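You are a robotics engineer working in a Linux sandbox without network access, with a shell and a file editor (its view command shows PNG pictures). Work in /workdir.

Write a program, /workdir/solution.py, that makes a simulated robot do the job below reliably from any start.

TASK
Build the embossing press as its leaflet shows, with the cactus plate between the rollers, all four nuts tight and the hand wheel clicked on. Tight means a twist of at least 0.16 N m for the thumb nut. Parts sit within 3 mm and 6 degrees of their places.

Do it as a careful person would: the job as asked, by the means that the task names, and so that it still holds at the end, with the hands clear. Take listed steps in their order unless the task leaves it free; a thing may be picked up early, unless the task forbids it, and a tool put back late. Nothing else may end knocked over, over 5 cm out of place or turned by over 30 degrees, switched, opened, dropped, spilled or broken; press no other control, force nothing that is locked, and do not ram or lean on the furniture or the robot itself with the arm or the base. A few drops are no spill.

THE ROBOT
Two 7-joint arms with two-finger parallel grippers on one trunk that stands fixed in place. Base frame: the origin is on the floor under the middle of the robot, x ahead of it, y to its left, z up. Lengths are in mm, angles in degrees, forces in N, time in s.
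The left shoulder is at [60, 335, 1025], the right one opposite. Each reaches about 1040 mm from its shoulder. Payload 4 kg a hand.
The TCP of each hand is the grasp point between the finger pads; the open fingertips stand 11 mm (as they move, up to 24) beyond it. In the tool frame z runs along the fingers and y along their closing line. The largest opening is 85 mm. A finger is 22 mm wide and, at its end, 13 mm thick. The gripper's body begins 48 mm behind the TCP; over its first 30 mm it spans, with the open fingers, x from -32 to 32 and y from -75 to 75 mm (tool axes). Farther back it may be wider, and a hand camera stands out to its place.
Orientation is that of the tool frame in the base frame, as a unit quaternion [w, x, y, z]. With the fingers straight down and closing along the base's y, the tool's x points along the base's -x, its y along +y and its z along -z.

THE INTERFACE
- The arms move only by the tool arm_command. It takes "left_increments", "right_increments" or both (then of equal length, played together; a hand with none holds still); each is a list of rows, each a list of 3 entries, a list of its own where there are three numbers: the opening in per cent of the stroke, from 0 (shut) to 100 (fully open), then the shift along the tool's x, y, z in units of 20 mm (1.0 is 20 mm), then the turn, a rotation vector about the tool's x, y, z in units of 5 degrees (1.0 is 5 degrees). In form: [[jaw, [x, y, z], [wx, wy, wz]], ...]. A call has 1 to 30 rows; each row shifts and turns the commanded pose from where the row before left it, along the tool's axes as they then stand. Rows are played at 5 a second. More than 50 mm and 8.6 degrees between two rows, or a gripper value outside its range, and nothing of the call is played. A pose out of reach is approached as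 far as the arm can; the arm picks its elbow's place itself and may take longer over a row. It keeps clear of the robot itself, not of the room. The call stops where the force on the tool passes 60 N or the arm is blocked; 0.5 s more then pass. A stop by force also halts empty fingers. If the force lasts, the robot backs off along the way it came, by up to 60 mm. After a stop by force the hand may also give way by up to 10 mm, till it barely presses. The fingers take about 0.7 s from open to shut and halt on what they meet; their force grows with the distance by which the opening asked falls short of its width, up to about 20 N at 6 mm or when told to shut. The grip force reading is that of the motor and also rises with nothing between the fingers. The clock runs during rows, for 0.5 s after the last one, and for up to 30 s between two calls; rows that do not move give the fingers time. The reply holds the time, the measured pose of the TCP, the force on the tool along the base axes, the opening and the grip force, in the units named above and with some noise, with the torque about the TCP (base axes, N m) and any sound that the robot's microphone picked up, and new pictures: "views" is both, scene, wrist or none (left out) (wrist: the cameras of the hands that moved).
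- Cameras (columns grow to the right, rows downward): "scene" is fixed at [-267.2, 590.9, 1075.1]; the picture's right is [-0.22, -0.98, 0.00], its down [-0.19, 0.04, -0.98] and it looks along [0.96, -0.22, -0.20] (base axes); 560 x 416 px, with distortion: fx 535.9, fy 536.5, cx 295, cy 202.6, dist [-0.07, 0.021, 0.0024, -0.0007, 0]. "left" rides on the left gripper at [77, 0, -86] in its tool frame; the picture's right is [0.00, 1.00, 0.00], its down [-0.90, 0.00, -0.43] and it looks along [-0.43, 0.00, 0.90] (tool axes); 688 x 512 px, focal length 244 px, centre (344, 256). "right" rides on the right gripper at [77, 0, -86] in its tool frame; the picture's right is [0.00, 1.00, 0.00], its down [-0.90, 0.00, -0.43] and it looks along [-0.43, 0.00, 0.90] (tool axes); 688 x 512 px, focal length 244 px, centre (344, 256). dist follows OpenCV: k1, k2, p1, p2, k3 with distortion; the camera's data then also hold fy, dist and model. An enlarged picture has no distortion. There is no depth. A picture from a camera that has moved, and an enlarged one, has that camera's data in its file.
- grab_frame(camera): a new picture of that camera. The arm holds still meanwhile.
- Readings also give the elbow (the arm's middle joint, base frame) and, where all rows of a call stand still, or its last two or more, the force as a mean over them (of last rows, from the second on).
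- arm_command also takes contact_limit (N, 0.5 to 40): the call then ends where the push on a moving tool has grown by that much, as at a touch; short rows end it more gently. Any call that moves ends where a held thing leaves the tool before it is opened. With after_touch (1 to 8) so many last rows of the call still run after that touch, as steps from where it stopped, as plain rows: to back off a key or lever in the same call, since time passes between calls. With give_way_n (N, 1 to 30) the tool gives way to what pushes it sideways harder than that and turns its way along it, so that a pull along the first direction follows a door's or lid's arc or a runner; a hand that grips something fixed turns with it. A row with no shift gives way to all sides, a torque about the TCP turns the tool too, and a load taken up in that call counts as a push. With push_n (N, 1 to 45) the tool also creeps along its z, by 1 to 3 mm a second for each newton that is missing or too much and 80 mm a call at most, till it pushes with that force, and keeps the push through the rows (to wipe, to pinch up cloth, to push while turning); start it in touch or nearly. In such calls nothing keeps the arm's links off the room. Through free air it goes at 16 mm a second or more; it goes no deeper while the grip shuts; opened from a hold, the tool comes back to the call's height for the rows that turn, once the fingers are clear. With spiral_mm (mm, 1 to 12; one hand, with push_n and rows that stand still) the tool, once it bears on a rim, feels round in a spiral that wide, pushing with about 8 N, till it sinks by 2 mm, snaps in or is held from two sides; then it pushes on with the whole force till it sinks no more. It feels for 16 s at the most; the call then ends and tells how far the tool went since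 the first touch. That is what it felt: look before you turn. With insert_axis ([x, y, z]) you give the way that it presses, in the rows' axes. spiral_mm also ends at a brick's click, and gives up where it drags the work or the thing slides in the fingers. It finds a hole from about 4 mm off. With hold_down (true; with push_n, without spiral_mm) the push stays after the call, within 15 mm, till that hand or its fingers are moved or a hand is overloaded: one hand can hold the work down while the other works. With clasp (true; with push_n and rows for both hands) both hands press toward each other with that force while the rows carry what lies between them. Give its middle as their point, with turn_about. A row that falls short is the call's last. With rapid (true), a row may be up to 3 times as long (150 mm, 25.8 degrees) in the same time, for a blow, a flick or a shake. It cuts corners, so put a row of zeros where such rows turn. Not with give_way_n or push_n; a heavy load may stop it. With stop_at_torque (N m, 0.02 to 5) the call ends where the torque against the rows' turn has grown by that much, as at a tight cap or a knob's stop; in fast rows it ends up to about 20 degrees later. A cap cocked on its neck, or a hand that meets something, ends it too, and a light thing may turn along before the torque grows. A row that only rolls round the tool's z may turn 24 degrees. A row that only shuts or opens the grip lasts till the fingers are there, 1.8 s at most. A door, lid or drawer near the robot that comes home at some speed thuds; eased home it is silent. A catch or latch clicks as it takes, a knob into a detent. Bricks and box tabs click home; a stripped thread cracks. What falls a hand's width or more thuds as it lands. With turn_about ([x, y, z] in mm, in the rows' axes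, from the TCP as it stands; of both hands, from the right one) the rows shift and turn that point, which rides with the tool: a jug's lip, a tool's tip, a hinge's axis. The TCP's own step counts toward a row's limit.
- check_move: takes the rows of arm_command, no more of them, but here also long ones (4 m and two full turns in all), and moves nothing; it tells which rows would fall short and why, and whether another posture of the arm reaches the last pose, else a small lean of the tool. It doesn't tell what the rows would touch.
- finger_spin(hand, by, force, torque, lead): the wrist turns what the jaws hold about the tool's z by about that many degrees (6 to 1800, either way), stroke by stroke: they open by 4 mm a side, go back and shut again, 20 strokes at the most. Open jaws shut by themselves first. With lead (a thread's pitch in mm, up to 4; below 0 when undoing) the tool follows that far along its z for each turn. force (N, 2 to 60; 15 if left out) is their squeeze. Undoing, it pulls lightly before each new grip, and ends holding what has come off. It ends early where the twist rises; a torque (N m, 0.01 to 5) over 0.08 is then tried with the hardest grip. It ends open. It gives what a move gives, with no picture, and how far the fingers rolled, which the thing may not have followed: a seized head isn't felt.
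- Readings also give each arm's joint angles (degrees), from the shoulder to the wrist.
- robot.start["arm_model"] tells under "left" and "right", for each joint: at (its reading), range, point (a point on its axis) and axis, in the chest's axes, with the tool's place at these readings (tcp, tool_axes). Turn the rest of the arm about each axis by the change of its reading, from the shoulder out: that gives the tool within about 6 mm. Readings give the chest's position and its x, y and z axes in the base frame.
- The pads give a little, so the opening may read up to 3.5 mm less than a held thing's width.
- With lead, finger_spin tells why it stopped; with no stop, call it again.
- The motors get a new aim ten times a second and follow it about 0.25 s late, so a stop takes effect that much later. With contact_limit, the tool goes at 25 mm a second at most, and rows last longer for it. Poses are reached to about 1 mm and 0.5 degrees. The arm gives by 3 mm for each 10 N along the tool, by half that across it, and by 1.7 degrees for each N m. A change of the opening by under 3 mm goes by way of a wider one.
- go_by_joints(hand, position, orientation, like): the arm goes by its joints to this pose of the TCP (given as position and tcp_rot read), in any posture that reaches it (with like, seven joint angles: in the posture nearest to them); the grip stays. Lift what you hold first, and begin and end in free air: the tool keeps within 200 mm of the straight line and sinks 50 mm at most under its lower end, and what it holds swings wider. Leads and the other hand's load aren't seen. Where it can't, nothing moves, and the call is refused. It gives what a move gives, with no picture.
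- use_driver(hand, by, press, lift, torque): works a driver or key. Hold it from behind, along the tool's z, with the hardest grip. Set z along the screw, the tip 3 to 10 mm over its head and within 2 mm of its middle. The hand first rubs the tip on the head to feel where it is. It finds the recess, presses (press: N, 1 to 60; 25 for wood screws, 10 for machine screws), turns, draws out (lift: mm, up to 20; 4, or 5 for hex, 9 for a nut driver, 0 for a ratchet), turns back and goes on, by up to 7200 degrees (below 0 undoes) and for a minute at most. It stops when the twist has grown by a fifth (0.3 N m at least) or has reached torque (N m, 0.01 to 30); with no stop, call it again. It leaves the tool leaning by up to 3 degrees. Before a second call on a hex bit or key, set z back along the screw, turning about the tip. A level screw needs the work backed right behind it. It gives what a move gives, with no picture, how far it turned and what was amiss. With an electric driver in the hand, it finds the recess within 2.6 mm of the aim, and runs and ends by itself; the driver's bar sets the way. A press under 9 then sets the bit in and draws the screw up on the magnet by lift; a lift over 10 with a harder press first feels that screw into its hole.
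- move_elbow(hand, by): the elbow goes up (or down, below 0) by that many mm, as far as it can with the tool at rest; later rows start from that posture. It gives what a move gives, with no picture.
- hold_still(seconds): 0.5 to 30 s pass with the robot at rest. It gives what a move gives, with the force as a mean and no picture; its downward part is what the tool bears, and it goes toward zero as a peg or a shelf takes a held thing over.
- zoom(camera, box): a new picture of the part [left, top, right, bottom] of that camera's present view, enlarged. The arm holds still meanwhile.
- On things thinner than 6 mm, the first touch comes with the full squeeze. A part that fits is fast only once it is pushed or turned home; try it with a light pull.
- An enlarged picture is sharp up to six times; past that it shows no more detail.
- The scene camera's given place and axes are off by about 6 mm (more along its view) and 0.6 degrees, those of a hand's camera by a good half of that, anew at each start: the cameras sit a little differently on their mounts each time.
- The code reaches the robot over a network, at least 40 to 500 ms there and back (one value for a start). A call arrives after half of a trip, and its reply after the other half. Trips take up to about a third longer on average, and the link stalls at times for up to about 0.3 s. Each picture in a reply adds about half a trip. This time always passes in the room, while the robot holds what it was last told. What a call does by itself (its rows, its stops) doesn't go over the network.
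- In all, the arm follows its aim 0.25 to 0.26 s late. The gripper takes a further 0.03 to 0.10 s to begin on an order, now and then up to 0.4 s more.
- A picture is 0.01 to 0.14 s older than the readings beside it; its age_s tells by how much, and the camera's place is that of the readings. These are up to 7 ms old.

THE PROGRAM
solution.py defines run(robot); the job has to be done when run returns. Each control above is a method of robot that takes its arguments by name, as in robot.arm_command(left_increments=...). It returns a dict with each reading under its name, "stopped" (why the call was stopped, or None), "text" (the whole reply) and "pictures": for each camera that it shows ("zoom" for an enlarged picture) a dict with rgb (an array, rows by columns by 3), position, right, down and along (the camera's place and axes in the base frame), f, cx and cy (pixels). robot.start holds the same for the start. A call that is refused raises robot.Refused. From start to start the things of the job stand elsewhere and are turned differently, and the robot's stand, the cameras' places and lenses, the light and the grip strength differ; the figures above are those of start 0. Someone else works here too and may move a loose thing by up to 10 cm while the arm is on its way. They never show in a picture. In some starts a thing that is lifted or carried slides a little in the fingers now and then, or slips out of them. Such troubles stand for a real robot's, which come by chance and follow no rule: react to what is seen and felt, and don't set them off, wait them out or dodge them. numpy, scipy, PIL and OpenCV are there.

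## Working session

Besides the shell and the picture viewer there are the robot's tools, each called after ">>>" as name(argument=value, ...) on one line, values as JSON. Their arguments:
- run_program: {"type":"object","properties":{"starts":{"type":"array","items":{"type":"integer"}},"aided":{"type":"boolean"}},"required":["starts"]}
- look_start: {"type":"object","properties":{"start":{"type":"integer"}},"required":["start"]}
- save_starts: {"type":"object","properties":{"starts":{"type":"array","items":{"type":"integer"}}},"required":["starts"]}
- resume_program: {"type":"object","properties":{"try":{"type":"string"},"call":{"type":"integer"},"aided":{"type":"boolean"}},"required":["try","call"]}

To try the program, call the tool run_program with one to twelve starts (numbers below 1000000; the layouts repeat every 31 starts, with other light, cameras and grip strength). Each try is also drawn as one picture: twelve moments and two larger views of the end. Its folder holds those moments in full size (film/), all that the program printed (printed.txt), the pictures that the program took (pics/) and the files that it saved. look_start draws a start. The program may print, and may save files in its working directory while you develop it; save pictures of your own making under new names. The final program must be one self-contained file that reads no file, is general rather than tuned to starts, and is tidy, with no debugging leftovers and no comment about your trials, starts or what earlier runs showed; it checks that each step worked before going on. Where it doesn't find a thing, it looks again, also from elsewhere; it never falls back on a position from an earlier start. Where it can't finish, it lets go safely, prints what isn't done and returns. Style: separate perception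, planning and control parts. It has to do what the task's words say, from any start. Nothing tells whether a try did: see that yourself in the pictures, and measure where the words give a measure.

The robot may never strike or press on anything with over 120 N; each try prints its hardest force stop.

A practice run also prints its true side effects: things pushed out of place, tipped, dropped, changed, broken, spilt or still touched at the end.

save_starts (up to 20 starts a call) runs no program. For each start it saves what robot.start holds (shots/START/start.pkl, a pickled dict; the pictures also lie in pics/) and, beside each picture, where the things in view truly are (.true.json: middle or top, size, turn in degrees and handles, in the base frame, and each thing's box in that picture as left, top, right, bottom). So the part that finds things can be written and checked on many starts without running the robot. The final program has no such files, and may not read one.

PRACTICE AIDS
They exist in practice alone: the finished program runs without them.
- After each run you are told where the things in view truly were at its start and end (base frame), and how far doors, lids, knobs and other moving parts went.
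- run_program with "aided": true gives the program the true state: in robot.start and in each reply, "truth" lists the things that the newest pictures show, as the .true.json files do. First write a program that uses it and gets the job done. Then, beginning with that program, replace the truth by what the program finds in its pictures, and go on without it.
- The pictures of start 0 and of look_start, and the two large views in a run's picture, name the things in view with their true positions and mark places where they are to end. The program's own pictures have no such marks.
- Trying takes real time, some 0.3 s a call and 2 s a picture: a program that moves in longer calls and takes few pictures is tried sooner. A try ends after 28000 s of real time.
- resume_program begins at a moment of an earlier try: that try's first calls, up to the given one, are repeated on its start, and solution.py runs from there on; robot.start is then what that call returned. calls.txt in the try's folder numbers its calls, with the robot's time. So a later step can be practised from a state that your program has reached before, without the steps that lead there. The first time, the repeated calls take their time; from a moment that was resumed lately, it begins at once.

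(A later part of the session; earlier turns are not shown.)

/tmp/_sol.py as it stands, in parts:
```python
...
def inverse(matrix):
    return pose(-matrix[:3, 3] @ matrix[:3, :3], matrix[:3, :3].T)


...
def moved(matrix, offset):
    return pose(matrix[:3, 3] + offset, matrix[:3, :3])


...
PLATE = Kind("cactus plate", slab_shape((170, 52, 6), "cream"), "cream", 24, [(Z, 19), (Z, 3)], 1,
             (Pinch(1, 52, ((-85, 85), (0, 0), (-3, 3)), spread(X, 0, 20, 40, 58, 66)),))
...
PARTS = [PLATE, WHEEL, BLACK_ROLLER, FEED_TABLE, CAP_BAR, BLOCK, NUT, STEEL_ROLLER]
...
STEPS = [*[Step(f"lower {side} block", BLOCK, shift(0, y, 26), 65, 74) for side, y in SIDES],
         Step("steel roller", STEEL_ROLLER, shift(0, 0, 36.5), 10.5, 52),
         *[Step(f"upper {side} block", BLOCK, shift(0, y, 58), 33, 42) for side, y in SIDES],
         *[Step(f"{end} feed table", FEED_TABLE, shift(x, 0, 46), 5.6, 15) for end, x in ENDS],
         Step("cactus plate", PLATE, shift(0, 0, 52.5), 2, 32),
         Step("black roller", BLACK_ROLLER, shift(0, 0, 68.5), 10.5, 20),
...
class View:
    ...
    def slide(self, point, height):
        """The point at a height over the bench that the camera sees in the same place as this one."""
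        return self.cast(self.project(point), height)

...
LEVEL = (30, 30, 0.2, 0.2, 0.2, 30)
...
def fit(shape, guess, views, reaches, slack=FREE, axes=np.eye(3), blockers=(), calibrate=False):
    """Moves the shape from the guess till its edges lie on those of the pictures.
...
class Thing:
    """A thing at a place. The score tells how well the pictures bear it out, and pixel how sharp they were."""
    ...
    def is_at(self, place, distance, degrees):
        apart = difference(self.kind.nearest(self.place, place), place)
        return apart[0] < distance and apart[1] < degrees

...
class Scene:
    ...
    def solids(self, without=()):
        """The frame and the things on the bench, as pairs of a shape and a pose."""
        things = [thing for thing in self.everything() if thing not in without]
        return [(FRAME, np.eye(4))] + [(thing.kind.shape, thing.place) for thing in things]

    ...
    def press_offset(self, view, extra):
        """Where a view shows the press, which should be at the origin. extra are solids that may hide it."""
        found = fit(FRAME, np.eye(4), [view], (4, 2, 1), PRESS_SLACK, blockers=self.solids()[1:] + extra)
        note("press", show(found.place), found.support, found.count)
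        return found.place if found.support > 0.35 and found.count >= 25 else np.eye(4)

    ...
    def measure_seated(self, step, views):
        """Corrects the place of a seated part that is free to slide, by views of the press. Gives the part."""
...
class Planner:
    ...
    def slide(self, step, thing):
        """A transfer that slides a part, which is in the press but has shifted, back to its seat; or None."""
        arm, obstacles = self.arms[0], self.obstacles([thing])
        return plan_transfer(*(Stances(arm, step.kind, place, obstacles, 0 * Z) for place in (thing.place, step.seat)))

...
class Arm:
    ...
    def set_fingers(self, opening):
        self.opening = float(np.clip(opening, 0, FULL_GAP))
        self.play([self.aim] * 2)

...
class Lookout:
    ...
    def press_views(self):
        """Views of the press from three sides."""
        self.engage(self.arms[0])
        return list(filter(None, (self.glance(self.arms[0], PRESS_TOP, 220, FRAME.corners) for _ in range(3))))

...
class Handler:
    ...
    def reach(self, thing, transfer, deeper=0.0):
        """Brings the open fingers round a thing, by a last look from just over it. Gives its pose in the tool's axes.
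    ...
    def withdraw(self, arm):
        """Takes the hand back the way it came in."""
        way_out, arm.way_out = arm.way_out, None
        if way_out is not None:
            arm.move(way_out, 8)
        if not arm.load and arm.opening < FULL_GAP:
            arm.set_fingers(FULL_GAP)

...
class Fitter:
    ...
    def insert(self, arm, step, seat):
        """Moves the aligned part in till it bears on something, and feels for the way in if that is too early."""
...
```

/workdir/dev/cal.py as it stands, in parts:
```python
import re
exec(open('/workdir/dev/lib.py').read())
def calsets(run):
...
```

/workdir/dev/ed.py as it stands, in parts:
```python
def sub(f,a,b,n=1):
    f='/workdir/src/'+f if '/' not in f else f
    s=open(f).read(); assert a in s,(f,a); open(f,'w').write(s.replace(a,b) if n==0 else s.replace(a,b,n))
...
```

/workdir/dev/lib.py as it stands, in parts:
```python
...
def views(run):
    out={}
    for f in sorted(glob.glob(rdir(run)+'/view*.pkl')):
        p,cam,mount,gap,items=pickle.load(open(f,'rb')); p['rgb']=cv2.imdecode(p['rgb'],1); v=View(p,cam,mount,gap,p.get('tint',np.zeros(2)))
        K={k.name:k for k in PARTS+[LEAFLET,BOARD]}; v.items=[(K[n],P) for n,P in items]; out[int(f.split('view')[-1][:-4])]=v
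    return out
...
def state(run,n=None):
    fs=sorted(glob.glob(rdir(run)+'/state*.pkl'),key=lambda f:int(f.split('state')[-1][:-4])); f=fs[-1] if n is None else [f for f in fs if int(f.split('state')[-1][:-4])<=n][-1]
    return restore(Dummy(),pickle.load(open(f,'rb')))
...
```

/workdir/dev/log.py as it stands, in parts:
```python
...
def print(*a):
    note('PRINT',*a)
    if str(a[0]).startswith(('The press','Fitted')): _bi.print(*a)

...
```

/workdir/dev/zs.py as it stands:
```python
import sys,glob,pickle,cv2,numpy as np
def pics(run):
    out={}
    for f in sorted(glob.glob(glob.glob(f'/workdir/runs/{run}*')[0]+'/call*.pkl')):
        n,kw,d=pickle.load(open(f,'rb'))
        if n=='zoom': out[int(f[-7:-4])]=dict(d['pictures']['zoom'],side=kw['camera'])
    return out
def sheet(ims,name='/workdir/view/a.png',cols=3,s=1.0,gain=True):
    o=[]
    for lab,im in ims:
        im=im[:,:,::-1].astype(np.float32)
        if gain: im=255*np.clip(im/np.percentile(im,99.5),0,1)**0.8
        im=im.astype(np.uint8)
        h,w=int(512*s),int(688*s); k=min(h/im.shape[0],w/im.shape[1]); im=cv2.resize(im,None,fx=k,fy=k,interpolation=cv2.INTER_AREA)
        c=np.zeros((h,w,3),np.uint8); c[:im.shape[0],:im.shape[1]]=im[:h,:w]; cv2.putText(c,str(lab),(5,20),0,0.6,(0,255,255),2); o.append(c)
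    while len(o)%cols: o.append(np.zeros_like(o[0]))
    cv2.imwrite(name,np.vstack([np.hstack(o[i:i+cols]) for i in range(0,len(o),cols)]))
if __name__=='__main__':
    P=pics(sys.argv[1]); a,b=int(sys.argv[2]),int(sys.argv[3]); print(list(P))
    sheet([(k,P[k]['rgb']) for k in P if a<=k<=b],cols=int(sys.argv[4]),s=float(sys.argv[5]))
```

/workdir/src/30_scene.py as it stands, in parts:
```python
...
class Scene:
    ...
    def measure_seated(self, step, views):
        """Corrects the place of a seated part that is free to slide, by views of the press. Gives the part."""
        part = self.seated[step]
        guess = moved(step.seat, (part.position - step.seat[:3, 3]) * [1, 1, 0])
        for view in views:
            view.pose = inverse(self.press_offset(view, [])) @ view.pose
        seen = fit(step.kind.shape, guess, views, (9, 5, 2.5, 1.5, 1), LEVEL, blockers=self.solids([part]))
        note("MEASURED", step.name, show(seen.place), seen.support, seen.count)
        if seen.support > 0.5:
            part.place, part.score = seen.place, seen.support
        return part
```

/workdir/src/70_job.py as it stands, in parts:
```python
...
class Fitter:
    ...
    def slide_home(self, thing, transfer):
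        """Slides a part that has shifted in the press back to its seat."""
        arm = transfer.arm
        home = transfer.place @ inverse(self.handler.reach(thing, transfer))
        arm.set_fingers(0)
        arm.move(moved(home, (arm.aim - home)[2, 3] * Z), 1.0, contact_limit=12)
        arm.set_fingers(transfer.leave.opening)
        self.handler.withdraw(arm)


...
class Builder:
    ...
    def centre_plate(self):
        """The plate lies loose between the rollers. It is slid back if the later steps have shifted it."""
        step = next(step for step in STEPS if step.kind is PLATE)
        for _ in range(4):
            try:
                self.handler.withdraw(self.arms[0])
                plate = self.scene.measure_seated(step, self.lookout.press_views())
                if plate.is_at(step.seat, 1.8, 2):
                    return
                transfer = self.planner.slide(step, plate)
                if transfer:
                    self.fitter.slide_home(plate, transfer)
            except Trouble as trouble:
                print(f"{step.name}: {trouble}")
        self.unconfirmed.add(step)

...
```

```bash
cd /workdir; sed -n '/^class Planner/,$p' src/50_grips.py; grep -n "MEASURED" -B1 -A8 runs/031_start192/log.txt | cut -c1-200 | head -70
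```

```text
class Planner:
    """Chooses which thing is to be moved next for a step, and how. The first of the arms builds the press."""

    # Where the fingers would meet the bench before the thing does, it is let go so far above it.
    CLEARANCES = (0, 4, 9)
    # Where a thing can't be gripped squarely, the fingers shut on it rolled and turned by one of these.
    SKEWS = [(roll, yaw) for rolls in ((0, 8, -8), (14, -14), (21, -21)) for size in (0, 15, 30, 45)
             for roll in rolls for yaw in sorted({size, -size})][1:]

    def __init__(self, scene, arms):
        self.scene, self.arms = scene, arms

    def obstacles(self, without=()):
        return Obstacles(self.scene.clouds(without))

    def choose(self, kind):
        """The loose thing of a kind that is to be tried first."""
        return min(self.scene.all(kind), key=lambda thing: (
            1000 * thing.failures + self.arms[0].distance(thing.position) - 300 * thing.score))

    def hindrance(self, step, thing):
        """A loose part that lies on a step's part or on the press, or that keeps the hand from the seat; or None."""
        others = self.scene.loose_parts(but=thing)
        on_press = [other for other in others if other.score > Scene.GOOD and all(abs(other.position[:2]) < (90, 55))]
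        above = [other for other in others if other.lies_on(thing)] or on_press
        if above or self.seats(step, thing).allow_firm_grip:
            return max(above, key=lambda other: other.position[2], default=None)
        return first_of(other for other in self.neighbours(Thing(step.kind, step.seat), 90) if other is not thing)

    def neighbours(self, thing, within=25):
        """The loose parts that may be in the way of a hand at the thing, the nearest first."""
        def gap(other):
            return np.linalg.norm(other.cloud - thing.position, axis=1).min() - thing.kind.radius

        return sorted((other for other in self.scene.loose_parts(but=thing) if gap(other) < within), key=gap)

    def spots(self, thing, away_from=None):
        """Free spots for a thing, the handiest first."""
        def cost(spot):
            point, room = spot
            main, other = (arm.distance(point) for arm in self.arms)
            crowding = 5 * max(0, 150 - length(point - away_from.position), 150 - length(point)) if away_from else 0
            return (2 * max(0, thing.kind.radius + 30 - room) + max(0, main - 660) + 0.3 * max(0, other - 800)
                    + max(0, BENCH_FRONT + 110 - point[1]) + 0.05 * length(point - thing.position) + crowding)

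        spots = self.scene.free_spots(min(thing.kind.radius, 45) + 4, [thing])
        return [point for point, _ in sorted(spots, key=cost)[:6]]

    def takes(self, thing):
        """Yields the arms' stances at a thing: the square ones, then those for each of the skews that changes it."""
        obstacles, lift = self.obstacles([thing]), lift_for(thing, Obstacles(self.scene.solid_clouds([thing])))
        yield [Stances(arm, thing.kind, thing.place, obstacles, lift) for arm in self.arms]
        lengthwise = thing.place[:3, np.ptp(thing.kind.shape.corners, axis=0).argmax()]
        for roll, yaw in self.SKEWS:
            place = pose(thing.position, rotation(yaw * Z) @ rotation(roll * lengthwise) @ thing.place[:3, :3])
            levelled = Thing(thing.kind, place).face[2] > thing.face[2]
            if not thing.is_at(place, 1, 4) and (not roll or levelled or thing.kind is CAP_BAR and abs(roll) < 15):
                yield [Stances(arm, thing.kind, place, obstacles, lift, askew=thing.cloud) for arm in self.arms]

    def seats(self, step, thing):
        """The stances in which a step's part can be brought home."""
        grips, spinning = grips_on(step.kind), step.kind is NUT
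        allowed = grips.widths == step.kind.pinches[0].width
        if spinning:
            allowed &= abs(grips.tools[:, :2, 3]).max(1) < 2
        return Stances(self.arms[0], step.kind, step.seat, self.obstacles([thing]), -step.standoff * step.way, allowed,
                       spinning=spinning)

    def fitting(self, kind, up, clearance):
        """The grips with which a thing can be laid down with one of its axes up, as far as the bench goes."""
        nothing = Obstacles([])
        return Stances(self.arms[0], kind, next(places_on(clearance * Z, kind, up, nothing)), nothing).above_bench

    def staging(self, thing, takes, seats=None, away_from=None):
        """A transfer that lays a thing on a free spot, or None.

        Given stances at its seat, it is laid so that it can go on from there with a firm grip. Failing
        that, it is laid the right way up, or else on a side from which it can be set the right way up.
        """
        kind, obstacles, spots = thing.kind, self.obstacles([thing]), self.spots(thing, away_from)
        sides = dict.fromkeys(map(tuple, [up for up, _ in kind.rests] + list(kind.leans)))
        goals = [(Z, seats)] * bool(seats) + [(np.array(up), None) for up in sides]
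        for (up, onward), clearance in itertools.product(goals, self.CLEARANCES):
            fitting, righting = self.fitting(kind, up, clearance), self.fitting(kind, Z, clearance)
            fitting &= (fitting & righting).any()
            usable = [(take, grips) for take in takes for grips in [take.usable(fitting)] if grips.any()]
            if not usable:
                continue
            onward_grips = onward.usable(righting & onward.grips.firm) if onward else righting
            for spot in spots:
                best, places = None, places_on(spot + clearance * Z, kind, up, obstacles)
                for (take, grips), place in itertools.product(usable, places):
                    leaves = Stances(take.arm, kind, place, obstacles, allowed=grips)
                    transfer = plan_transfer(take, leaves, best.cost if best else np.inf)
                    if transfer:
                        retakes = Stances(self.arms[0], kind, kind.settled(place), obstacles, allowed=onward_grips)
                        then = plan_transfer(retakes, onward or retakes)
                        extra = then and then.cost / 2 + 20 * (take.arm is not self.arms[0])
                        best = cheapest([best, then and replace(transfer, cost=transfer.cost + extra)])
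                if best:
                    return best
        return None

    def aside(self, thing, away_from):
        """A transfer that takes a thing out of another's way, or None."""
        return first_of(self.staging(thing, takes, away_from=away_from) for takes in self.takes(thing))

    def toward_seat(self, step, thing):
        """A transfer of a step's part and whether it ends in the seat, rather than on the bench; or None and False."""
        seats = self.seats(step, thing)
        for k, takes in enumerate(self.takes(thing)):
            direct = plan_transfer(takes[0], seats) if k == 0 else None
            settled = direct and (direct.firm or not seats.allow_firm_grip)
            staging = None if settled else self.staging(thing, takes, seats)
            if staging or direct:
                return staging or direct, not staging
        return None, False

    def drag(self, thing):
        """A drag that brings a thing to where it is easy to take hold of, or up onto what it leans on; or None."""
        def effort(way):
            takes = [Stances(arm, thing.kind, moved(thing.place, way), obstacles) for arm in self.arms]
            return 0.2 * length(way) + min((take.grips.costs[grip] + take.best(grip).cost for take in takes
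                                            for grip in np.nonzero(take.usable(True, 5))[0]), default=np.inf)

        if thing.kind.lowest(thing.place) > 18:
            return None
        obstacles = self.obstacles([thing])
        rated = [(effort(way), way) for way in open_ways(thing, obstacles.near(thing.position, 250))]
        ways = [way for cost, way in sorted(rated, key=lambda pair: pair[0]) if cost < np.inf]
        if angle(thing.face, Z) > 12:
            ways.append(-28 * unit(thing.face * [1, 1, 0]))
        return first_of(cheapest(plan_drag(arm, drawing_touches(thing, way), way, obstacles) for arm in self.arms)
                        for way in ways)

    def slide(self, step, thing):
        """A transfer that slides a part, which is in the press but has shifted, back to its seat; or None."""
        arm, obstacles = self.arms[0], self.obstacles([thing])
        return plan_transfer(*(Stances(arm, step.kind, place, obstacles, 0 * Z) for place in (thing.place, step.seat)))

    def spin(self, step, nut):
        """A transfer that goes nowhere, for turning a nut that sits on its stud; or None."""
        stances = self.seats(replace(step, seat=nut.place), nut)
        return plan_transfer(stances, stances)

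    def put_down(self, arm):
        """A stance in which an arm can lay what it holds on a free spot, or None."""
        load, obstacles = arm.load, self.obstacles()
        spots = self.spots(Thing(load.kind, arm.aim @ load.hold))
        for (up, _), clearance, spot in itertools.product(load.kind.rests, (*self.CLEARANCES, 15, 22), spots):
            stance = cheapest(Stances(arm, load.kind, place, obstacles, grips=load.grips).best(0)
                              for place in places_on(spot + clearance * Z, load.kind, up, obstacles))
            if stance:
                return stance
        return None
2108-press [-1.2 1.6 -0.2 -0.1 0.1 -0.0] 0.8017112433818154 114
2109:MEASURED cactus plate [2.1 2.6 52.6 -0.2 0.1 -0.3] 0.9378999497314168 371
2110-route [68.3 2.7 138.6 -0.2 0.1 179.7] [68.3 2.7 113.6 -0.2 0.1 179.7]
2111-#831 go_by_joints {'hand': 'left'} t=2663.9 r2.4 c599 [603.4, 365.9, 877.3] F[-0.1, -0.5, 0.7] T[-0.02, 0.04, -0.02] gap 84.9 j7 49.1 j6 60.6 
2112-#832 go_by_joints {'hand': 'left'} t=2665.2 r0.5 c599 [603.6, 365.7, 852.4] F[0.0, -0.6, 0.2] T[-0.01, 0.03, -0.02] gap 84.9 j7 49.0 j6 57.1 
2113-#833 zoom {} t=None r0.9 c599  
2114-hover [1.6 4.9 52.9 -0.2 0.0 -0.3] 0.8930868519917887 88 (2.303043190867609, 0.10456185571412822)
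2115-#834 arm_command {'left_increments': 3} t=2666.9 r0.6 c599 [604.4, 367.5, 844.7] F[0.1, 0.2, 0.0] T[0.02, -0.01, 0.01] gap 67.9 j7 49.9 j6 56.2 
2116-#835 arm_command {'left_increments': 9, 'contact_limit': 6} t=2669.4 r1.0 c599 [605.8, 368.2, 811.3] F[0.5, -0.2, 0.4] T[-0.01, -0.03, 0.02] gap 67.9 j7 49.9 j6 52.0 
2117-#836 arm_command {'left_increments': 2} t=2671.2 r1.2 c599 [605.6, 368.0, 811.6] F[0.5, 0.9, -0.2] T[0.02, -0.03, -0.01] gap 52.4 j7 49.8 j6 52.0 
--
2134-press [0.2 0.7 -1.1 -0.1 0.3 0.1] 0.6948418978436848 121
2135:MEASURED cactus plate [0.5 -2.4 52.7 0.1 0.1 0.1] 0.937441207389837 346
2136-route [66.7 -2.3 138.6 0.1 0.1 -179.9] [66.7 -2.3 113.6 0.1 0.1 -179.9]
2137-#848 go_by_joints {'hand': 'left'} t=2696.4 r1.9 c601 [599.2, 362.8, 878.5] F[-0.6, -0.6, 0.7] T[-0.01, -0.01, 0.0] gap 85.2 j7 49.6 j6 59.3 
2138-#849 go_by_joints {'hand': 'left'} t=2697.5 r0.4 c601 [598.5, 363.6, 853.9] F[0.3, -0.9, 0.6] T[-0.02, 0.0, 0.05] gap 85.2 j7 49.6 j6 55.9 
2139-#850 zoom {} t=None r0.9 c601  
2140-hover [-0.4 0.1 53.2 0.3 -0.0 0.1] 0.8747935111823844 92 (2.7301589725758215, 0.2168449120151532)
2141-#851 arm_command {'left_increments': 3} t=2699.2 r0.6 c601 [600.6, 366.2, 847.8] F[0.8, -0.4, -0.4] T[-0.02, 0.0, -0.01] gap 68.5 j7 49.9 j6 55.3 
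2142-#852 arm_command {'left_increments': 9, 'contact_limit': 6} t=2701.7 r1.0 c601 [600.8, 365.8, 810.1] F[-0.5, -0.2, 0.0] T[0.02, -0.01, -0.03] gap 68.5 j7 49.9 j6 50.7 
2143-#853 arm_command {'left_increments': 2} t=2703.5 r1.1 c601 [600.9, 365.8, 810.4] F[1.2, -0.1, -0.3] T[-0.02, 0.04, -0.02] gap 52.2 j7 49.9 j6 50.7 
--
2160-press [1.0 1.3 -0.5 -0.4 0.0 -0.0] 0.822612047202799 121
2161:MEASURED cactus plate [1.7 -2.7 52.7 0.1 0.3 -0.2] 0.9371659061380067 362
2162-route [68.0 -2.4 113.4 0.1 0.3 179.8]
2163-#865 go_by_joints {'hand': 'left'} t=2721.5 r1.1 c603 [601.7, 362.3, 853.0] F[-1.2, -0.2, -0.1] T[0.02, 0.02, 0.0] gap 85.0 j7 47.6 j6 57.1 
2164-#866 zoom {} t=None r0.9 c603  
2165-hover [2.7 -0.2 53.1 -0.1 0.0 -0.3] 0.8590710824522941 94 (2.7166348683897157, 0.39921050031678645)
2166-#867 arm_command {'left_increments': 3} t=2723.2 r0.6 c603 [600.4, 364.6, 845.1] F[0.0, -1.2, -1.0] T[-0.01, 0.0, 0.0] gap 67.9 j7 48.6 j6 55.2 
2167-#868 arm_command {'left_increments': 9, 'contact_limit': 6} t=2725.7 r1.1 c603 [600.6, 363.5, 812.2] F[-1.1, 0.2, 0.3] T[0.0, 0.02, 0.0] gap 67.9 j7 48.5 j6 50.9 
2168-#869 arm_command {'left_increments': 2} t=2727.2 r1.0 c603 [601.0, 363.5, 812.4] F[0.5, -0.9, -0.4] T[0.03, 0.03, -0.02] gap 52.4 j7 48.5 j6 51.0 
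2169-#870 arm_command {'left_increments': 3, 'contact_limit': 12} t=2728.5 r1.0 c603 [600.3, 366.8, 813.2] F[-0.3, -0.6, 0.1] T[-0.01, 0.01, -0.03] gap 52.4 j7 48.7 j6 50.9 
--
2185-press [0.1 0.7 -0.6 -0.0 0.2 0.1] 0.6918245547353638 125
2186:MEASURED cactus plate [-1.9 -1.4 52.7 0.2 0.0 0.1] 0.9412810264818442 346
2187-route [64.1 -1.3 138.8 0.2 0.0 -179.9] [64.1 -1.3 113.8 0.2 0.0 -179.9]
2188-#881 go_by_joints {'hand': 'left'} t=2751.7 r2.1 c605 [598.4, 366.3, 877.2] F[-0.2, -0.1, 0.0] T[0.02, -0.01, -0.01] gap 85.0 j7 49.3 j6 59.6 
2189-#882 go_by_joints {'hand': 'left'} t=2752.8 r0.5 c605 [598.6, 365.8, 852.2] F[-0.3, -0.8, -0.1] T[0.0, 0.0, 0.03] gap 85.0 j7 49.3 j6 56.0 
2190-#883 zoom {} t=None r0.9 c605  
2191-hover [-1.5 0.8 53.1 0.2 0.1 0.1] 0.8855186626078688 90 (2.281912895714737, 0.07521512598444142)
2192-#884 arm_command {'left_increments': 3} t=2754.5 r0.6 c605 [600.2, 367.8, 847.3] F[0.2, 0.4, 0.7] T[0.0, -0.02, 0.01] gap 68.3 j7 49.4 j6 55.4 
2193-#885 arm_command {'left_increments': 9, 'contact_limit': 6} t=2757.0 r1.1 c605 [601.5, 369.1, 811.4] F[0.1, -0.2, 0.0] T[0.0, -0.02, 0.0] gap 68.3 j7 49.4 j6 50.9 
2194-#886 arm_command {'left_increments': 2} t=2758.5 r1.1 c605 [601.4, 369.0, 811.7] F[0.5, 0.0, 0.2] T[-0.01, -0.04, 0.0] gap 52.2 j7 49.4 j6 50.9 
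```

```bash
cd /workdir; awk 'NR>=2104 && NR<=2200' runs/031_start192/log.txt | grep -vE "^route|zoom" | cut -c1-190 | sed -E 's/ r[0-9.]+ c[0-9]+//; s/ T\[[^]]*\]//; s/ j7.*j6 [-0-9.]+//' | head -75
```

```text
#829 go_by_joints {'hand': 'left'} t=2657.7 [476.3, 376.2, 918.6] F[0.2, -0.2, -0.2] gap 84.9 
press [-0.6 1.4 -1.2 0.4 0.0 0.1] 0.7158865060455214 107
press [1.6 0.1 1.1 -0.0 -0.0 -0.0] 0.8015022771481009 51
press [-1.2 1.6 -0.2 -0.1 0.1 -0.0] 0.8017112433818154 114
MEASURED cactus plate [2.1 2.6 52.6 -0.2 0.1 -0.3] 0.9378999497314168 371
#831 go_by_joints {'hand': 'left'} t=2663.9 [603.4, 365.9, 877.3] F[-0.1, -0.5, 0.7] gap 84.9 
#832 go_by_joints {'hand': 'left'} t=2665.2 [603.6, 365.7, 852.4] F[0.0, -0.6, 0.2] gap 84.9 
hover [1.6 4.9 52.9 -0.2 0.0 -0.3] 0.8930868519917887 88 (2.303043190867609, 0.10456185571412822)
#834 arm_command {'left_increments': 3} t=2666.9 [604.4, 367.5, 844.7] F[0.1, 0.2, 0.0] gap 67.9 
#835 arm_command {'left_increments': 9, 'contact_limit': 6} t=2669.4 [605.8, 368.2, 811.3] F[0.5, -0.2, 0.4] gap 67.9 
#836 arm_command {'left_increments': 2} t=2671.2 [605.6, 368.0, 811.6] F[0.5, 0.9, -0.2] gap 52.4 
#837 arm_command {'left_increments': 6, 'contact_limit': 12} t=2673.3 [601.1, 365.6, 812.0] F[0.2, -0.2, 0.3] gap 52.4 
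#838 arm_command {'left_increments': 2} t=2674.6 [601.1, 365.7, 811.9] F[0.0, 0.1, -0.1] gap 68.4 
#839 arm_command {'left_increments': 6} t=2676.5 [605.4, 368.3, 853.1] F[-0.1, 0.4, -0.7] gap 68.4 
#840 arm_command {'left_increments': 2} t=2677.8 [605.6, 368.3, 853.1] F[0.5, 1.2, 0.1] gap 85.2 
#841 go_by_joints {'hand': 'left'} t=2679.1 [604.3, 366.8, 878.5] F[-1.3, 0.2, -0.4] gap 85.2 
#842 go_by_joints {'hand': 'left'} t=2682.5 [498.2, 504.1, 917.9] F[0.2, 0.2, 0.1] gap 85.2 
#844 go_by_joints {'hand': 'left'} t=2685.0 [584.5, 490.4, 935.4] F[-0.5, -0.2, -0.4] gap 85.2 
#846 go_by_joints {'hand': 'left'} t=2690.5 [473.3, 471.6, 923.1] F[-0.7, -0.3, 0.3] gap 85.2 
press [-0.7 1.5 -0.8 0.2 -0.1 0.1] 0.7279932490664996 141
press [-1.7 -0.8 0.5 0.3 -0.1 0.0] 0.7038641953041113 113
press [0.2 0.7 -1.1 -0.1 0.3 0.1] 0.6948418978436848 121
MEASURED cactus plate [0.5 -2.4 52.7 0.1 0.1 0.1] 0.937441207389837 346
#848 go_by_joints {'hand': 'left'} t=2696.4 [599.2, 362.8, 878.5] F[-0.6, -0.6, 0.7] gap 85.2 
#849 go_by_joints {'hand': 'left'} t=2697.5 [598.5, 363.6, 853.9] F[0.3, -0.9, 0.6] gap 85.2 
hover [-0.4 0.1 53.2 0.3 -0.0 0.1] 0.8747935111823844 92 (2.7301589725758215, 0.2168449120151532)
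#851 arm_command {'left_increments': 3} t=2699.2 [600.6, 366.2, 847.8] F[0.8, -0.4, -0.4] gap 68.5 
#852 arm_command {'left_increments': 9, 'contact_limit': 6} t=2701.7 [600.8, 365.8, 810.1] F[-0.5, -0.2, 0.0] gap 68.5 
#853 arm_command {'left_increments': 2} t=2703.5 [600.9, 365.8, 810.4] F[1.2, -0.1, -0.3] gap 52.2 
#854 arm_command {'left_increments': 1, 'contact_limit': 12} t=2704.4 [601.1, 364.6, 812.4] F[0.3, 0.1, 0.6] gap 52.2 
#855 arm_command {'left_increments': 2} t=2705.8 [601.1, 364.7, 812.4] F[0.5, -0.1, -0.3] gap 67.8 
#856 arm_command {'left_increments': 6} t=2707.7 [599.8, 366.7, 853.7] F[0.4, -0.1, -0.3] gap 68.6 
#857 arm_command {'left_increments': 2} t=2709.0 [599.8, 366.7, 853.7] F[-0.1, 0.5, 0.4] gap 85.0 
#858 go_by_joints {'hand': 'left'} t=2710.2 [600.8, 365.4, 879.8] F[0.1, -0.1, 0.5] gap 85.0 
#859 go_by_joints {'hand': 'left'} t=2712.6 [637.9, 426.8, 934.7] F[0.2, 0.5, 0.2] gap 85.0 
#861 go_by_joints {'hand': 'left'} t=2715.7 [488.9, 435.7, 930.4] F[0.1, -0.3, 0.1] gap 85.0 
#863 go_by_joints {'hand': 'left'} t=2717.9 [455.5, 349.3, 907.3] F[-0.8, 0.5, 0.2] gap 85.0 
press [-2.4 1.9 1.1 0.4 -0.1 0.1] 0.728475966025337 88
press [-1.7 0.7 -1.2 -0.1 -0.1 0.0] 0.790663402143272 43
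press [1.0 1.3 -0.5 -0.4 0.0 -0.0] 0.822612047202799 121
MEASURED cactus plate [1.7 -2.7 52.7 0.1 0.3 -0.2] 0.9371659061380067 362
#865 go_by_joints {'hand': 'left'} t=2721.5 [601.7, 362.3, 853.0] F[-1.2, -0.2, -0.1] gap 85.0 
hover [2.7 -0.2 53.1 -0.1 0.0 -0.3] 0.8590710824522941 94 (2.7166348683897157, 0.39921050031678645)
#867 arm_command {'left_increments': 3} t=2723.2 [600.4, 364.6, 845.1] F[0.0, -1.2, -1.0] gap 67.9 
#868 arm_command {'left_increments': 9, 'contact_limit': 6} t=2725.7 [600.6, 363.5, 812.2] F[-1.1, 0.2, 0.3] gap 67.9 
#869 arm_command {'left_increments': 2} t=2727.2 [601.0, 363.5, 812.4] F[0.5, -0.9, -0.4] gap 52.4 
#870 arm_command {'left_increments': 3, 'contact_limit': 12} t=2728.5 [600.3, 366.8, 813.2] F[-0.3, -0.6, 0.1] gap 52.4 
#871 arm_command {'left_increments': 2} t=2729.8 [600.3, 366.7, 811.7] F[-0.3, 0.0, 0.5] gap 68.3 
#872 arm_command {'left_increments': 6} t=2731.8 [603.0, 364.8, 853.2] F[0.2, 0.5, -0.2] gap 68.3 
#873 arm_command {'left_increments': 2} t=2733.1 [603.0, 364.9, 853.1] F[0.3, -1.0, -1.1] gap 85.0 
#874 go_by_joints {'hand': 'left'} t=2734.2 [602.6, 363.7, 879.4] F[0.2, -0.6, 0.2] gap 85.0 
#875 go_by_joints {'hand': 'left'} t=2737.6 [499.3, 504.9, 917.9] F[0.6, 0.0, -0.4] gap 85.0 
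#877 go_by_joints {'hand': 'left'} t=2740.1 [585.5, 490.7, 934.7] F[-0.6, -0.1, 0.4] gap 85.0 
#879 go_by_joints {'hand': 'left'} t=2745.7 [471.2, 470.9, 923.9] F[0.4, -0.6, -0.3] gap 85.0 
press [-0.7 -1.0 -0.4 0.2 0.1 0.0] 0.7224524225845794 127
press [-1.2 -0.9 0.2 0.1 -0.0 0.0] 0.7270229998255986 107
press [0.1 0.7 -0.6 -0.0 0.2 0.1] 0.6918245547353638 125
MEASURED cactus plate [-1.9 -1.4 52.7 0.2 0.0 0.1] 0.9412810264818442 346
#881 go_by_joints {'hand': 'left'} t=2751.7 [598.4, 366.3, 877.2] F[-0.2, -0.1, 0.0] gap 85.0 
#882 go_by_joints {'hand': 'left'} t=2752.8 [598.6, 365.8, 852.2] F[-0.3, -0.8, -0.1] gap 85.0 
hover [-1.5 0.8 53.1 0.2 0.1 0.1] 0.8855186626078688 90 (2.281912895714737, 0.07521512598444142)
#884 arm_command {'left_increments': 3} t=2754.5 [600.2, 367.8, 847.3] F[0.2, 0.4, 0.7] gap 68.3 
#885 arm_command {'left_increments': 9, 'contact_limit': 6} t=2757.0 [601.5, 369.1, 811.4] F[0.1, -0.2, 0.0] gap 68.3 
#886 arm_command {'left_increments': 2} t=2758.5 [601.4, 369.0, 811.7] F[0.5, 0.0, 0.2] gap 52.2 
#887 arm_command {'left_increments': 2, 'contact_limit': 12} t=2759.7 [600.9, 365.7, 811.9] F[-0.2, -0.4, 3.1] gap 52.2 
#888 arm_command {'left_increments': 2} t=2761.0 [599.4, 365.4, 811.9] F[-0.2, -0.5, 0.5] gap 68.3 
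#889 arm_command {'left_increments': 6} t=2762.9 [601.1, 369.1, 854.1] F[0.2, -0.5, 0.7] gap 68.3 
#890 arm_command {'left_increments': 2} t=2764.2 [601.1, 369.1, 853.9] F[0.4, -0.7, -1.2] gap 85.1 
#891 go_by_joints {'hand': 'left'} t=2767.6 [296.5, 533.8, 1085.6] F[0.5, 0.4, 0.3] gap 85.1 
```

```bash
cd /workdir; cat src/60_arm.py
```

```text
# ======================================================================================
# Control: one arm
# ======================================================================================

SHOULDERS = {"left": (60, 335, 1025), "right": (60, -335, 1025)}
JOINT_SIGNS = {"left": np.array([-1, 1, 1, 1, 1, 1, 1]), "right": np.array([1, 1, -1, 1, -1, 1, -1])}


class Trouble(Exception):
    """A step didn't go as planned."""


def camera_pose(picture):
    axes = np.array([picture[name] for name in ("right", "down", "along")]).T
    return pose(picture["position"], Rotation.from_matrix(axes).as_matrix())


class Arm:
    """Moves one arm, keeps track of where its tool is, and takes its pictures.

    base is the robot's pose, aim where the tool was told to be, and measured where it reads to be.
    While the hand is in among things, way_out is the pose to which it can go straight back. beside
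    holds points on the rest of the robot, misses the poses at which a grip failed, and sounds what
    has been heard.
    """

    def __init__(self, robot, side):
        self.robot, self.side = robot, side
        self.outward = np.sign(SHOULDERS[side][1])
        self.base = shift(z=-BENCH_HEIGHT)
        self.opening, self.load, self.way_out = FULL_GAP, None, None
        self.calibrated = self.parked = False
        self.beside, self.misses, self.sounds = None, [], ""
        self.read(robot.start)
        self.aim = self.measured
        self.mount = inverse(self.measured) @ self.base @ camera_pose(robot.start["pictures"][side])
        self.tint = np.zeros(2)

    @property
    def shoulder(self):
        return self.base @ pose(SHOULDERS[self.side])

    @property
    def boxes(self):
        return hand_boxes(round(self.gap)) + ([held_box(self.load.kind, self.load.hold)] if self.load else [])

    @property
    def holding(self):
        return self.load is not None and -4.5 < self.gap - self.load.width < 2.5

    def distance(self, point):
        """How far a point is from the shoulder, seen from above."""
        return length(self.shoulder[:2, 3] - point[:2])

    def rebase(self, press):
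        """Goes over to the axes of the press, which has been found at this pose."""
        self.base, self.aim, self.measured = inverse(press) @ [self.base, self.aim, self.measured]

    def ask(self, control, **arguments):
        """Calls one of the robot's controls and gives the reply."""
        try:
            return control(**arguments)
        except self.robot.Refused as refusal:
            raise Trouble(f"the {self.side} arm's command was refused: {refusal}") from None

    def read(self, reply):
        w, x, y, z = reply[self.side + "_tcp_rot"]
        self.measured = self.base @ pose(reply[self.side + "_position"], Rotation.from_quat([x, y, z, w]).as_matrix())
        self.gap = reply[self.side + "_finger_gap"]
        self.force = self.base[:3, :3] @ reply[self.side + "_force"]
        self.joints = JOINT_SIGNS[self.side] * reply[self.side + "_joint angles"]
        self.text = reply["text"]
        self.stopped = reply["stopped"] or ""
        self.sounds += str(reply.get("heard", ""))

    def arrive(self, reply, goal):
        """Takes in the reply to a move; tells whether the goal was reached without a stop."""
        self.read(reply)
        self.parked = False
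        reached = not self.stopped and not any(words in self.text for words in ("out of reach", "measured one"))
        self.aim = goal if reached and difference(goal, self.measured)[0] < 6 else self.measured
        return reached

    def play(self, poses, **options):
        """Runs straight from pose to pose; tells whether the last one was reached without a stop."""
        steps = [inverse(a) @ b for a, b in itertools.pairwise([self.aim, *poses])]
        rows = [[100 * self.opening / FULL_GAP, (step[:3, 3] / 20).tolist(), (rotation_vector(step) / 5).tolist()]
                for step in steps]
        for first in range(0, len(rows), 30):
            reply = self.ask(self.robot.arm_command, **{self.side + "_increments": rows[first:first + 30]}, **options)
            if not self.arrive(reply, poses[first:first + 30][-1]):
                return False
        return True

    def move(self, goal, stride=15.0, **options):
        return self.play(interpolate(self.aim, goal, stride), **options)

    def feel_in(self, direction, spiral):
        """Bears on along a direction, feeling round for the way in."""
        self.play([self.aim] * 3, push_n=10, insert_axis=(direction @ self.aim[:3, :3]).tolist(), spiral_mm=spiral)
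        self.aim = self.measured

    def spin(self, **options):
        """Turns what is between the fingers, stroke by stroke; gives how far they rolled."""
        reply = self.ask(self.robot.finger_spin, hand=self.side, **options)
        self.read(reply)
        self.aim, self.opening = self.measured, self.gap
        return abs(reply.get("fingers rolled", 0))

    def set_fingers(self, opening):
        self.opening = float(np.clip(opening, 0, FULL_GAP))
        self.play([self.aim] * 2)

    def shut_at_depth(self, width):
        """Shuts the fingers to a width step by step, drawing the hand back so that their tips keep their depth."""
        for gap in np.linspace(self.opening, width, int((self.opening - width) / 7) + 2)[1:]:
            drawn_back = self.aim @ shift(z=fingertip(self.opening) - fingertip(gap))
            self.opening = float(gap)
            self.play([drawn_back] * 2)

    def swing(self, goal, joints):
        """Goes by the joints to a pose, in the posture nearest to these angles; tells whether the robot would."""
        target = inverse(self.base) @ goal
        x, y, z, w = Rotation.from_matrix(target[:3, :3]).as_quat().tolist()
        try:
            reply = self.robot.go_by_joints(hand=self.side, position=target[:3, 3].tolist(), orientation=[w, x, y, z],
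                                            like=(JOINT_SIGNS[self.side] * joints).tolist())
        except self.robot.Refused:
            note("refused", show(goal), _sys.exc_info()[1])
            return False
        if not self.arrive(reply, goal):
            raise Trouble(f"the {self.side} arm was stopped on its way")
        return True

    def go_by_joints(self, goal, joints, halvings=3):
        """Swings the joints evenly to these angles and a pose; tells whether the robot would.

        A wide swing, or one that it refuses as a whole, is made in two halves.
        """
        narrow = abs(joints - self.joints)[:6].max() < 60
        if (narrow or not halvings) and self.swing(goal, joints):
            return True
        middle = (self.joints + joints) / 2
        halves = (links(self.shoulder, middle)[2], middle), (goal, joints)
        return halvings > 0 and all(self.go_by_joints(*half, halvings - 1) for half in halves)

    def travel(self, goal, obstacles):
        """Goes to a pose by a clear way, ending with the elbow up; tells whether there was one."""
        stops = Routes(self, goal, obstacles).first()
        note("route", *[show(stop.tool) for stop in stops])
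        return bool(stops) and all(self.go_by_joints(stop.tool, stop.joints) for stop in stops)

    def view(self, picture):
        return View(picture, between(self.aim, self.measured, 0.25) @ self.mount, self.mount, self.gap, self.tint)

    def zoom(self, points):
        """An enlarged picture that takes in the points, as far as the camera sees them."""
        lens = self.robot.start["pictures"][self.side]
        size = np.array(lens["rgb"].shape[1::-1])
        local = apply(inverse(self.aim @ self.mount), points)
        pixels = np.clip(local[:, :2] / np.maximum(local[:, 2:], 1) * lens["f"] + size / 2, 0, size)
        low, high = pixels.min(0), pixels.max(0)
        half = size * np.clip(((high - low) / size).max(), 1 / 6, 1) / 2
        centre = np.clip((low + high) / 2, half, size - half)
        box = [int(round(value)) for value in (*(centre - half), *(centre + half))]
        return self.view(self.ask(self.robot.zoom, camera=self.side, box=box)["pictures"]["zoom"])
```

```bash
cd /workdir; export OMP_NUM_THREADS=1 OPENBLAS_NUM_THREADS=1; cat dev/ed.py; python3 - <<'E'
import sys; sys.path.insert(0,'/workdir/dev')
from ed import *
sub(S,'''        part = self.seated[step]
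        guess = moved(step.seat, (part.position - step.seat[:3, 3]) * [1, 1, 0])
        for view in views:
            view.pose = inverse(self.press_offset(view, [])) @ view.pose
        seen = fit(step.kind.shape, guess, views, (9, 5, 2.5, 1.5, 1), LEVEL, blockers=self.solids([part]))
''','''        part = self.seated[step]
        for view in views:
            view.pose = inverse(self.press_offset(view, [])) @ view.pose
        shifts = [(part.position - step.seat[:3, 3]) * [1, 1, 0], *np.outer((0, -12, 12, -24, 24), X)]
        seen = max((fit(step.kind.shape, moved(step.seat, way), views, (9, 5, 2.5, 1.5, 1), LEVEL,
                        blockers=self.solids([part])) for way in shifts), key=lambda found: found.support)
''')
sub(J,'''        """Slides a part that has shifted in the press back to its seat."""
        arm = transfer.arm
        home = transfer.place @ inverse(self.handler.reach(thing, transfer))
        arm.set_fingers(0)
''','''        """Slides a part that has shifted in the press back by as much as it was measured to be off its seat."""
        arm = transfer.arm
        self.handler.reach(thing, transfer)
        home = transfer.place @ inverse(thing.place) @ arm.aim
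        arm.set_fingers(0)
''')
sub(J,'''        for _ in range(4):
            try:
                self.handler.withdraw(self.arms[0])
                plate = self.scene.measure_seated(step, self.lookout.press_views())
                if plate.is_at(step.seat, 1.8, 2):
                    return
                transfer = self.planner.slide(step, plate)
''','''        for slides_left in reversed(range(6)):
            try:
                self.handler.withdraw(self.arms[0])
                plate = self.scene.measure_seated(step, self.lookout.press_views())
                if plate.is_at(step.seat, 1.8, 2):
                    return
                transfer = slides_left and self.planner.slide(step, plate)
''')
E
grep -n "MEASURED" -B6 runs/031_start196/log.txt | grep -E "zoom|MEASURED" | cut -c1-120
```

```text
def sub(f,a,b,n=1):
    f='/workdir/src/'+f if '/' not in f else f
    s=open(f).read(); assert a in s,(f,a); open(f,'w').write(s.replace(a,b) if n==0 else s.replace(a,b,n))
def span(f,a,b,new):
    f='/workdir/src/'+f
    s=open(f).read(); i=s.index(a); j=len(s) if b is None else s.index(b,i); open(f,'w').write(s[:i]+new+s[j:])
G,M,V,S,P,R,A,L,J='00_geometry.py 10_models.py 20_view.py 30_scene.py 40_planning.py 50_grips.py 60_arm.py 65_lookout.py 70_job.py'.split()
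1979-#945 zoom {} t=None r1.1 c443  
1983:MEASURED cactus plate [-8.4 2.8 52.5 -0.0 -0.1 0.4] 0.9261148460546194 354
2003-#960 zoom {} t=None r1.1 c446  
2007:MEASURED cactus plate [-12.1 0.5 52.4 -0.3 -0.1 -0.1] 0.7997975290958981 305
2027-#975 zoom {} t=None r1.1 c448  
2031:MEASURED cactus plate [-11.6 -0.8 52.3 -0.8 -0.3 0.3] 0.7823125381637813 346
2051-#990 zoom {} t=None r1.0 c451  
2055:MEASURED cactus plate [-8.2 1.4 52.3 -0.1 -0.1 -0.1] 0.6383927626872395 324
```

```bash
cd /workdir; export OMP_NUM_THREADS=1 OPENBLAS_NUM_THREADS=1; cat > /tmp/t.py <<'E'
import sys; sys.path.insert(0,'/workdir/dev')
from lib import *
import lib
lib.note=lambda *a: print(*a) if a[0]=='MEASURED' else None
for run,ends in (('031_start196',(945,960,975,990)),('031_start192',(830,847,864,880))):
    V=views(run); b=state(run); step=next(s for s in STEPS if s.kind is PLATE)
    for s in STEPS: b.scene.seated.setdefault(s,Thing(s.kind,s.seat))
    b.scene.things=[t for t in b.scene.things if t.kind not in PARTS]
    for e in ends:
        ids=[i for i in sorted(V) if i<=e][-3:]; t=time.time()
        b.scene.measure_seated(step,[V[i] for i in ids]); print(ids,round(time.time()-t,1))
E
python3 /tmp/t.py; for s in 191 195 202; do echo "== $s"; grep -n -A14 "DEVDROP" runs/031_start$s/log.txt | grep -E "DEVDROP|heard|thud" | cut -c1-250| sed -E 's/ r[0-9.]+ c[0-9]+//; s/ T\[[^]]*\]//'; done; ls runs/031_start191 | grep -vE "pkl$" | head
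```

```text
MEASURED cactus plate [-8.41  2.72 52.5  -0.05 -0.13  0.41] 0.9256236061726106 353
[941, 943, 945] 1.1
MEASURED cactus plate [ 0.61  0.01 52.55 -0.28 -0.03 -0.31] 0.8997505595675149 354
[956, 958, 960] 1.6
MEASURED cactus plate [ 9.55 -0.87 52.46 -0.81 -0.15  0.43] 0.9209774327843159 382
[971, 973, 975] 1.7
MEASURED cactus plate [18.74  1.12 52.41 -0.09 -0.01  0.02] 0.9388943301980103 250
[986, 988, 990] 1.7
MEASURED cactus plate [ 2.16  2.66 52.65 -0.19  0.14 -0.28] 0.938243257131425 371
[826, 828, 830] 1.6
MEASURED cactus plate [ 0.51 -2.39 52.69  0.14  0.14  0.06] 0.937326521499055 346
[843, 845, 847] 1.7
MEASURED cactus plate [ 1.7  -2.71 52.71  0.14  0.34 -0.17] 0.9372890400876508 362
[860, 862, 864] 1.7
MEASURED cactus plate [-1.91 -1.41 52.73  0.17  0.04  0.1 ] 0.9416938513508362 346
[876, 878, 880] 1.8
== 191
270:DEVDROP steel roller [-145.3 43.1 55.3 178.6 -0.0 -179.8]
366:DEVDROP steel roller [-2.3 27.4 97.6 179.9 -0.0 180.0]
621:DEVDROP feed table [21.3 -63.7 116.8 176.4 -0.5 -179.5]
622-#216 arm_command {'left_increments': 2} t=506.2 [361.6, -420.0, 871.4] F[0.7, -0.5, -0.1] gap 0.0 j7 -30.9 j6 48.1 heard: thud
859:DEVDROP feed table [179.8 -39.6 42.9 -80.7 4.2 -178.4]
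== 195
273:DEVDROP bearing block [0.5 -51.2 102.2 180.0 -0.0 0.1]
274-#84 arm_command {'left_increments': 2} t=200.7 [487.8, 417.9, 875.8] F[0.3, 0.0, -0.1] gap 0.2 j7 57.9 j6 47.8 heard: thud
== 202
189:DEVDROP bearing block [0.8 53.9 102.2 -179.9 -0.1 0.0]
471:DEVDROP bearing block [-19.9 -95.0 156.7 -19.7 24.0 -5.5]
472-#187 arm_command {'left_increments': 2} t=389.8 [411.9, 373.2, 932.5] F[-0.5, 0.1, -1.6] gap 0.0 j7 -56.5 j6 56.8 heard: thud
calls.txt
film
film.png
log.txt
pics
printed.txt
solution.py
```

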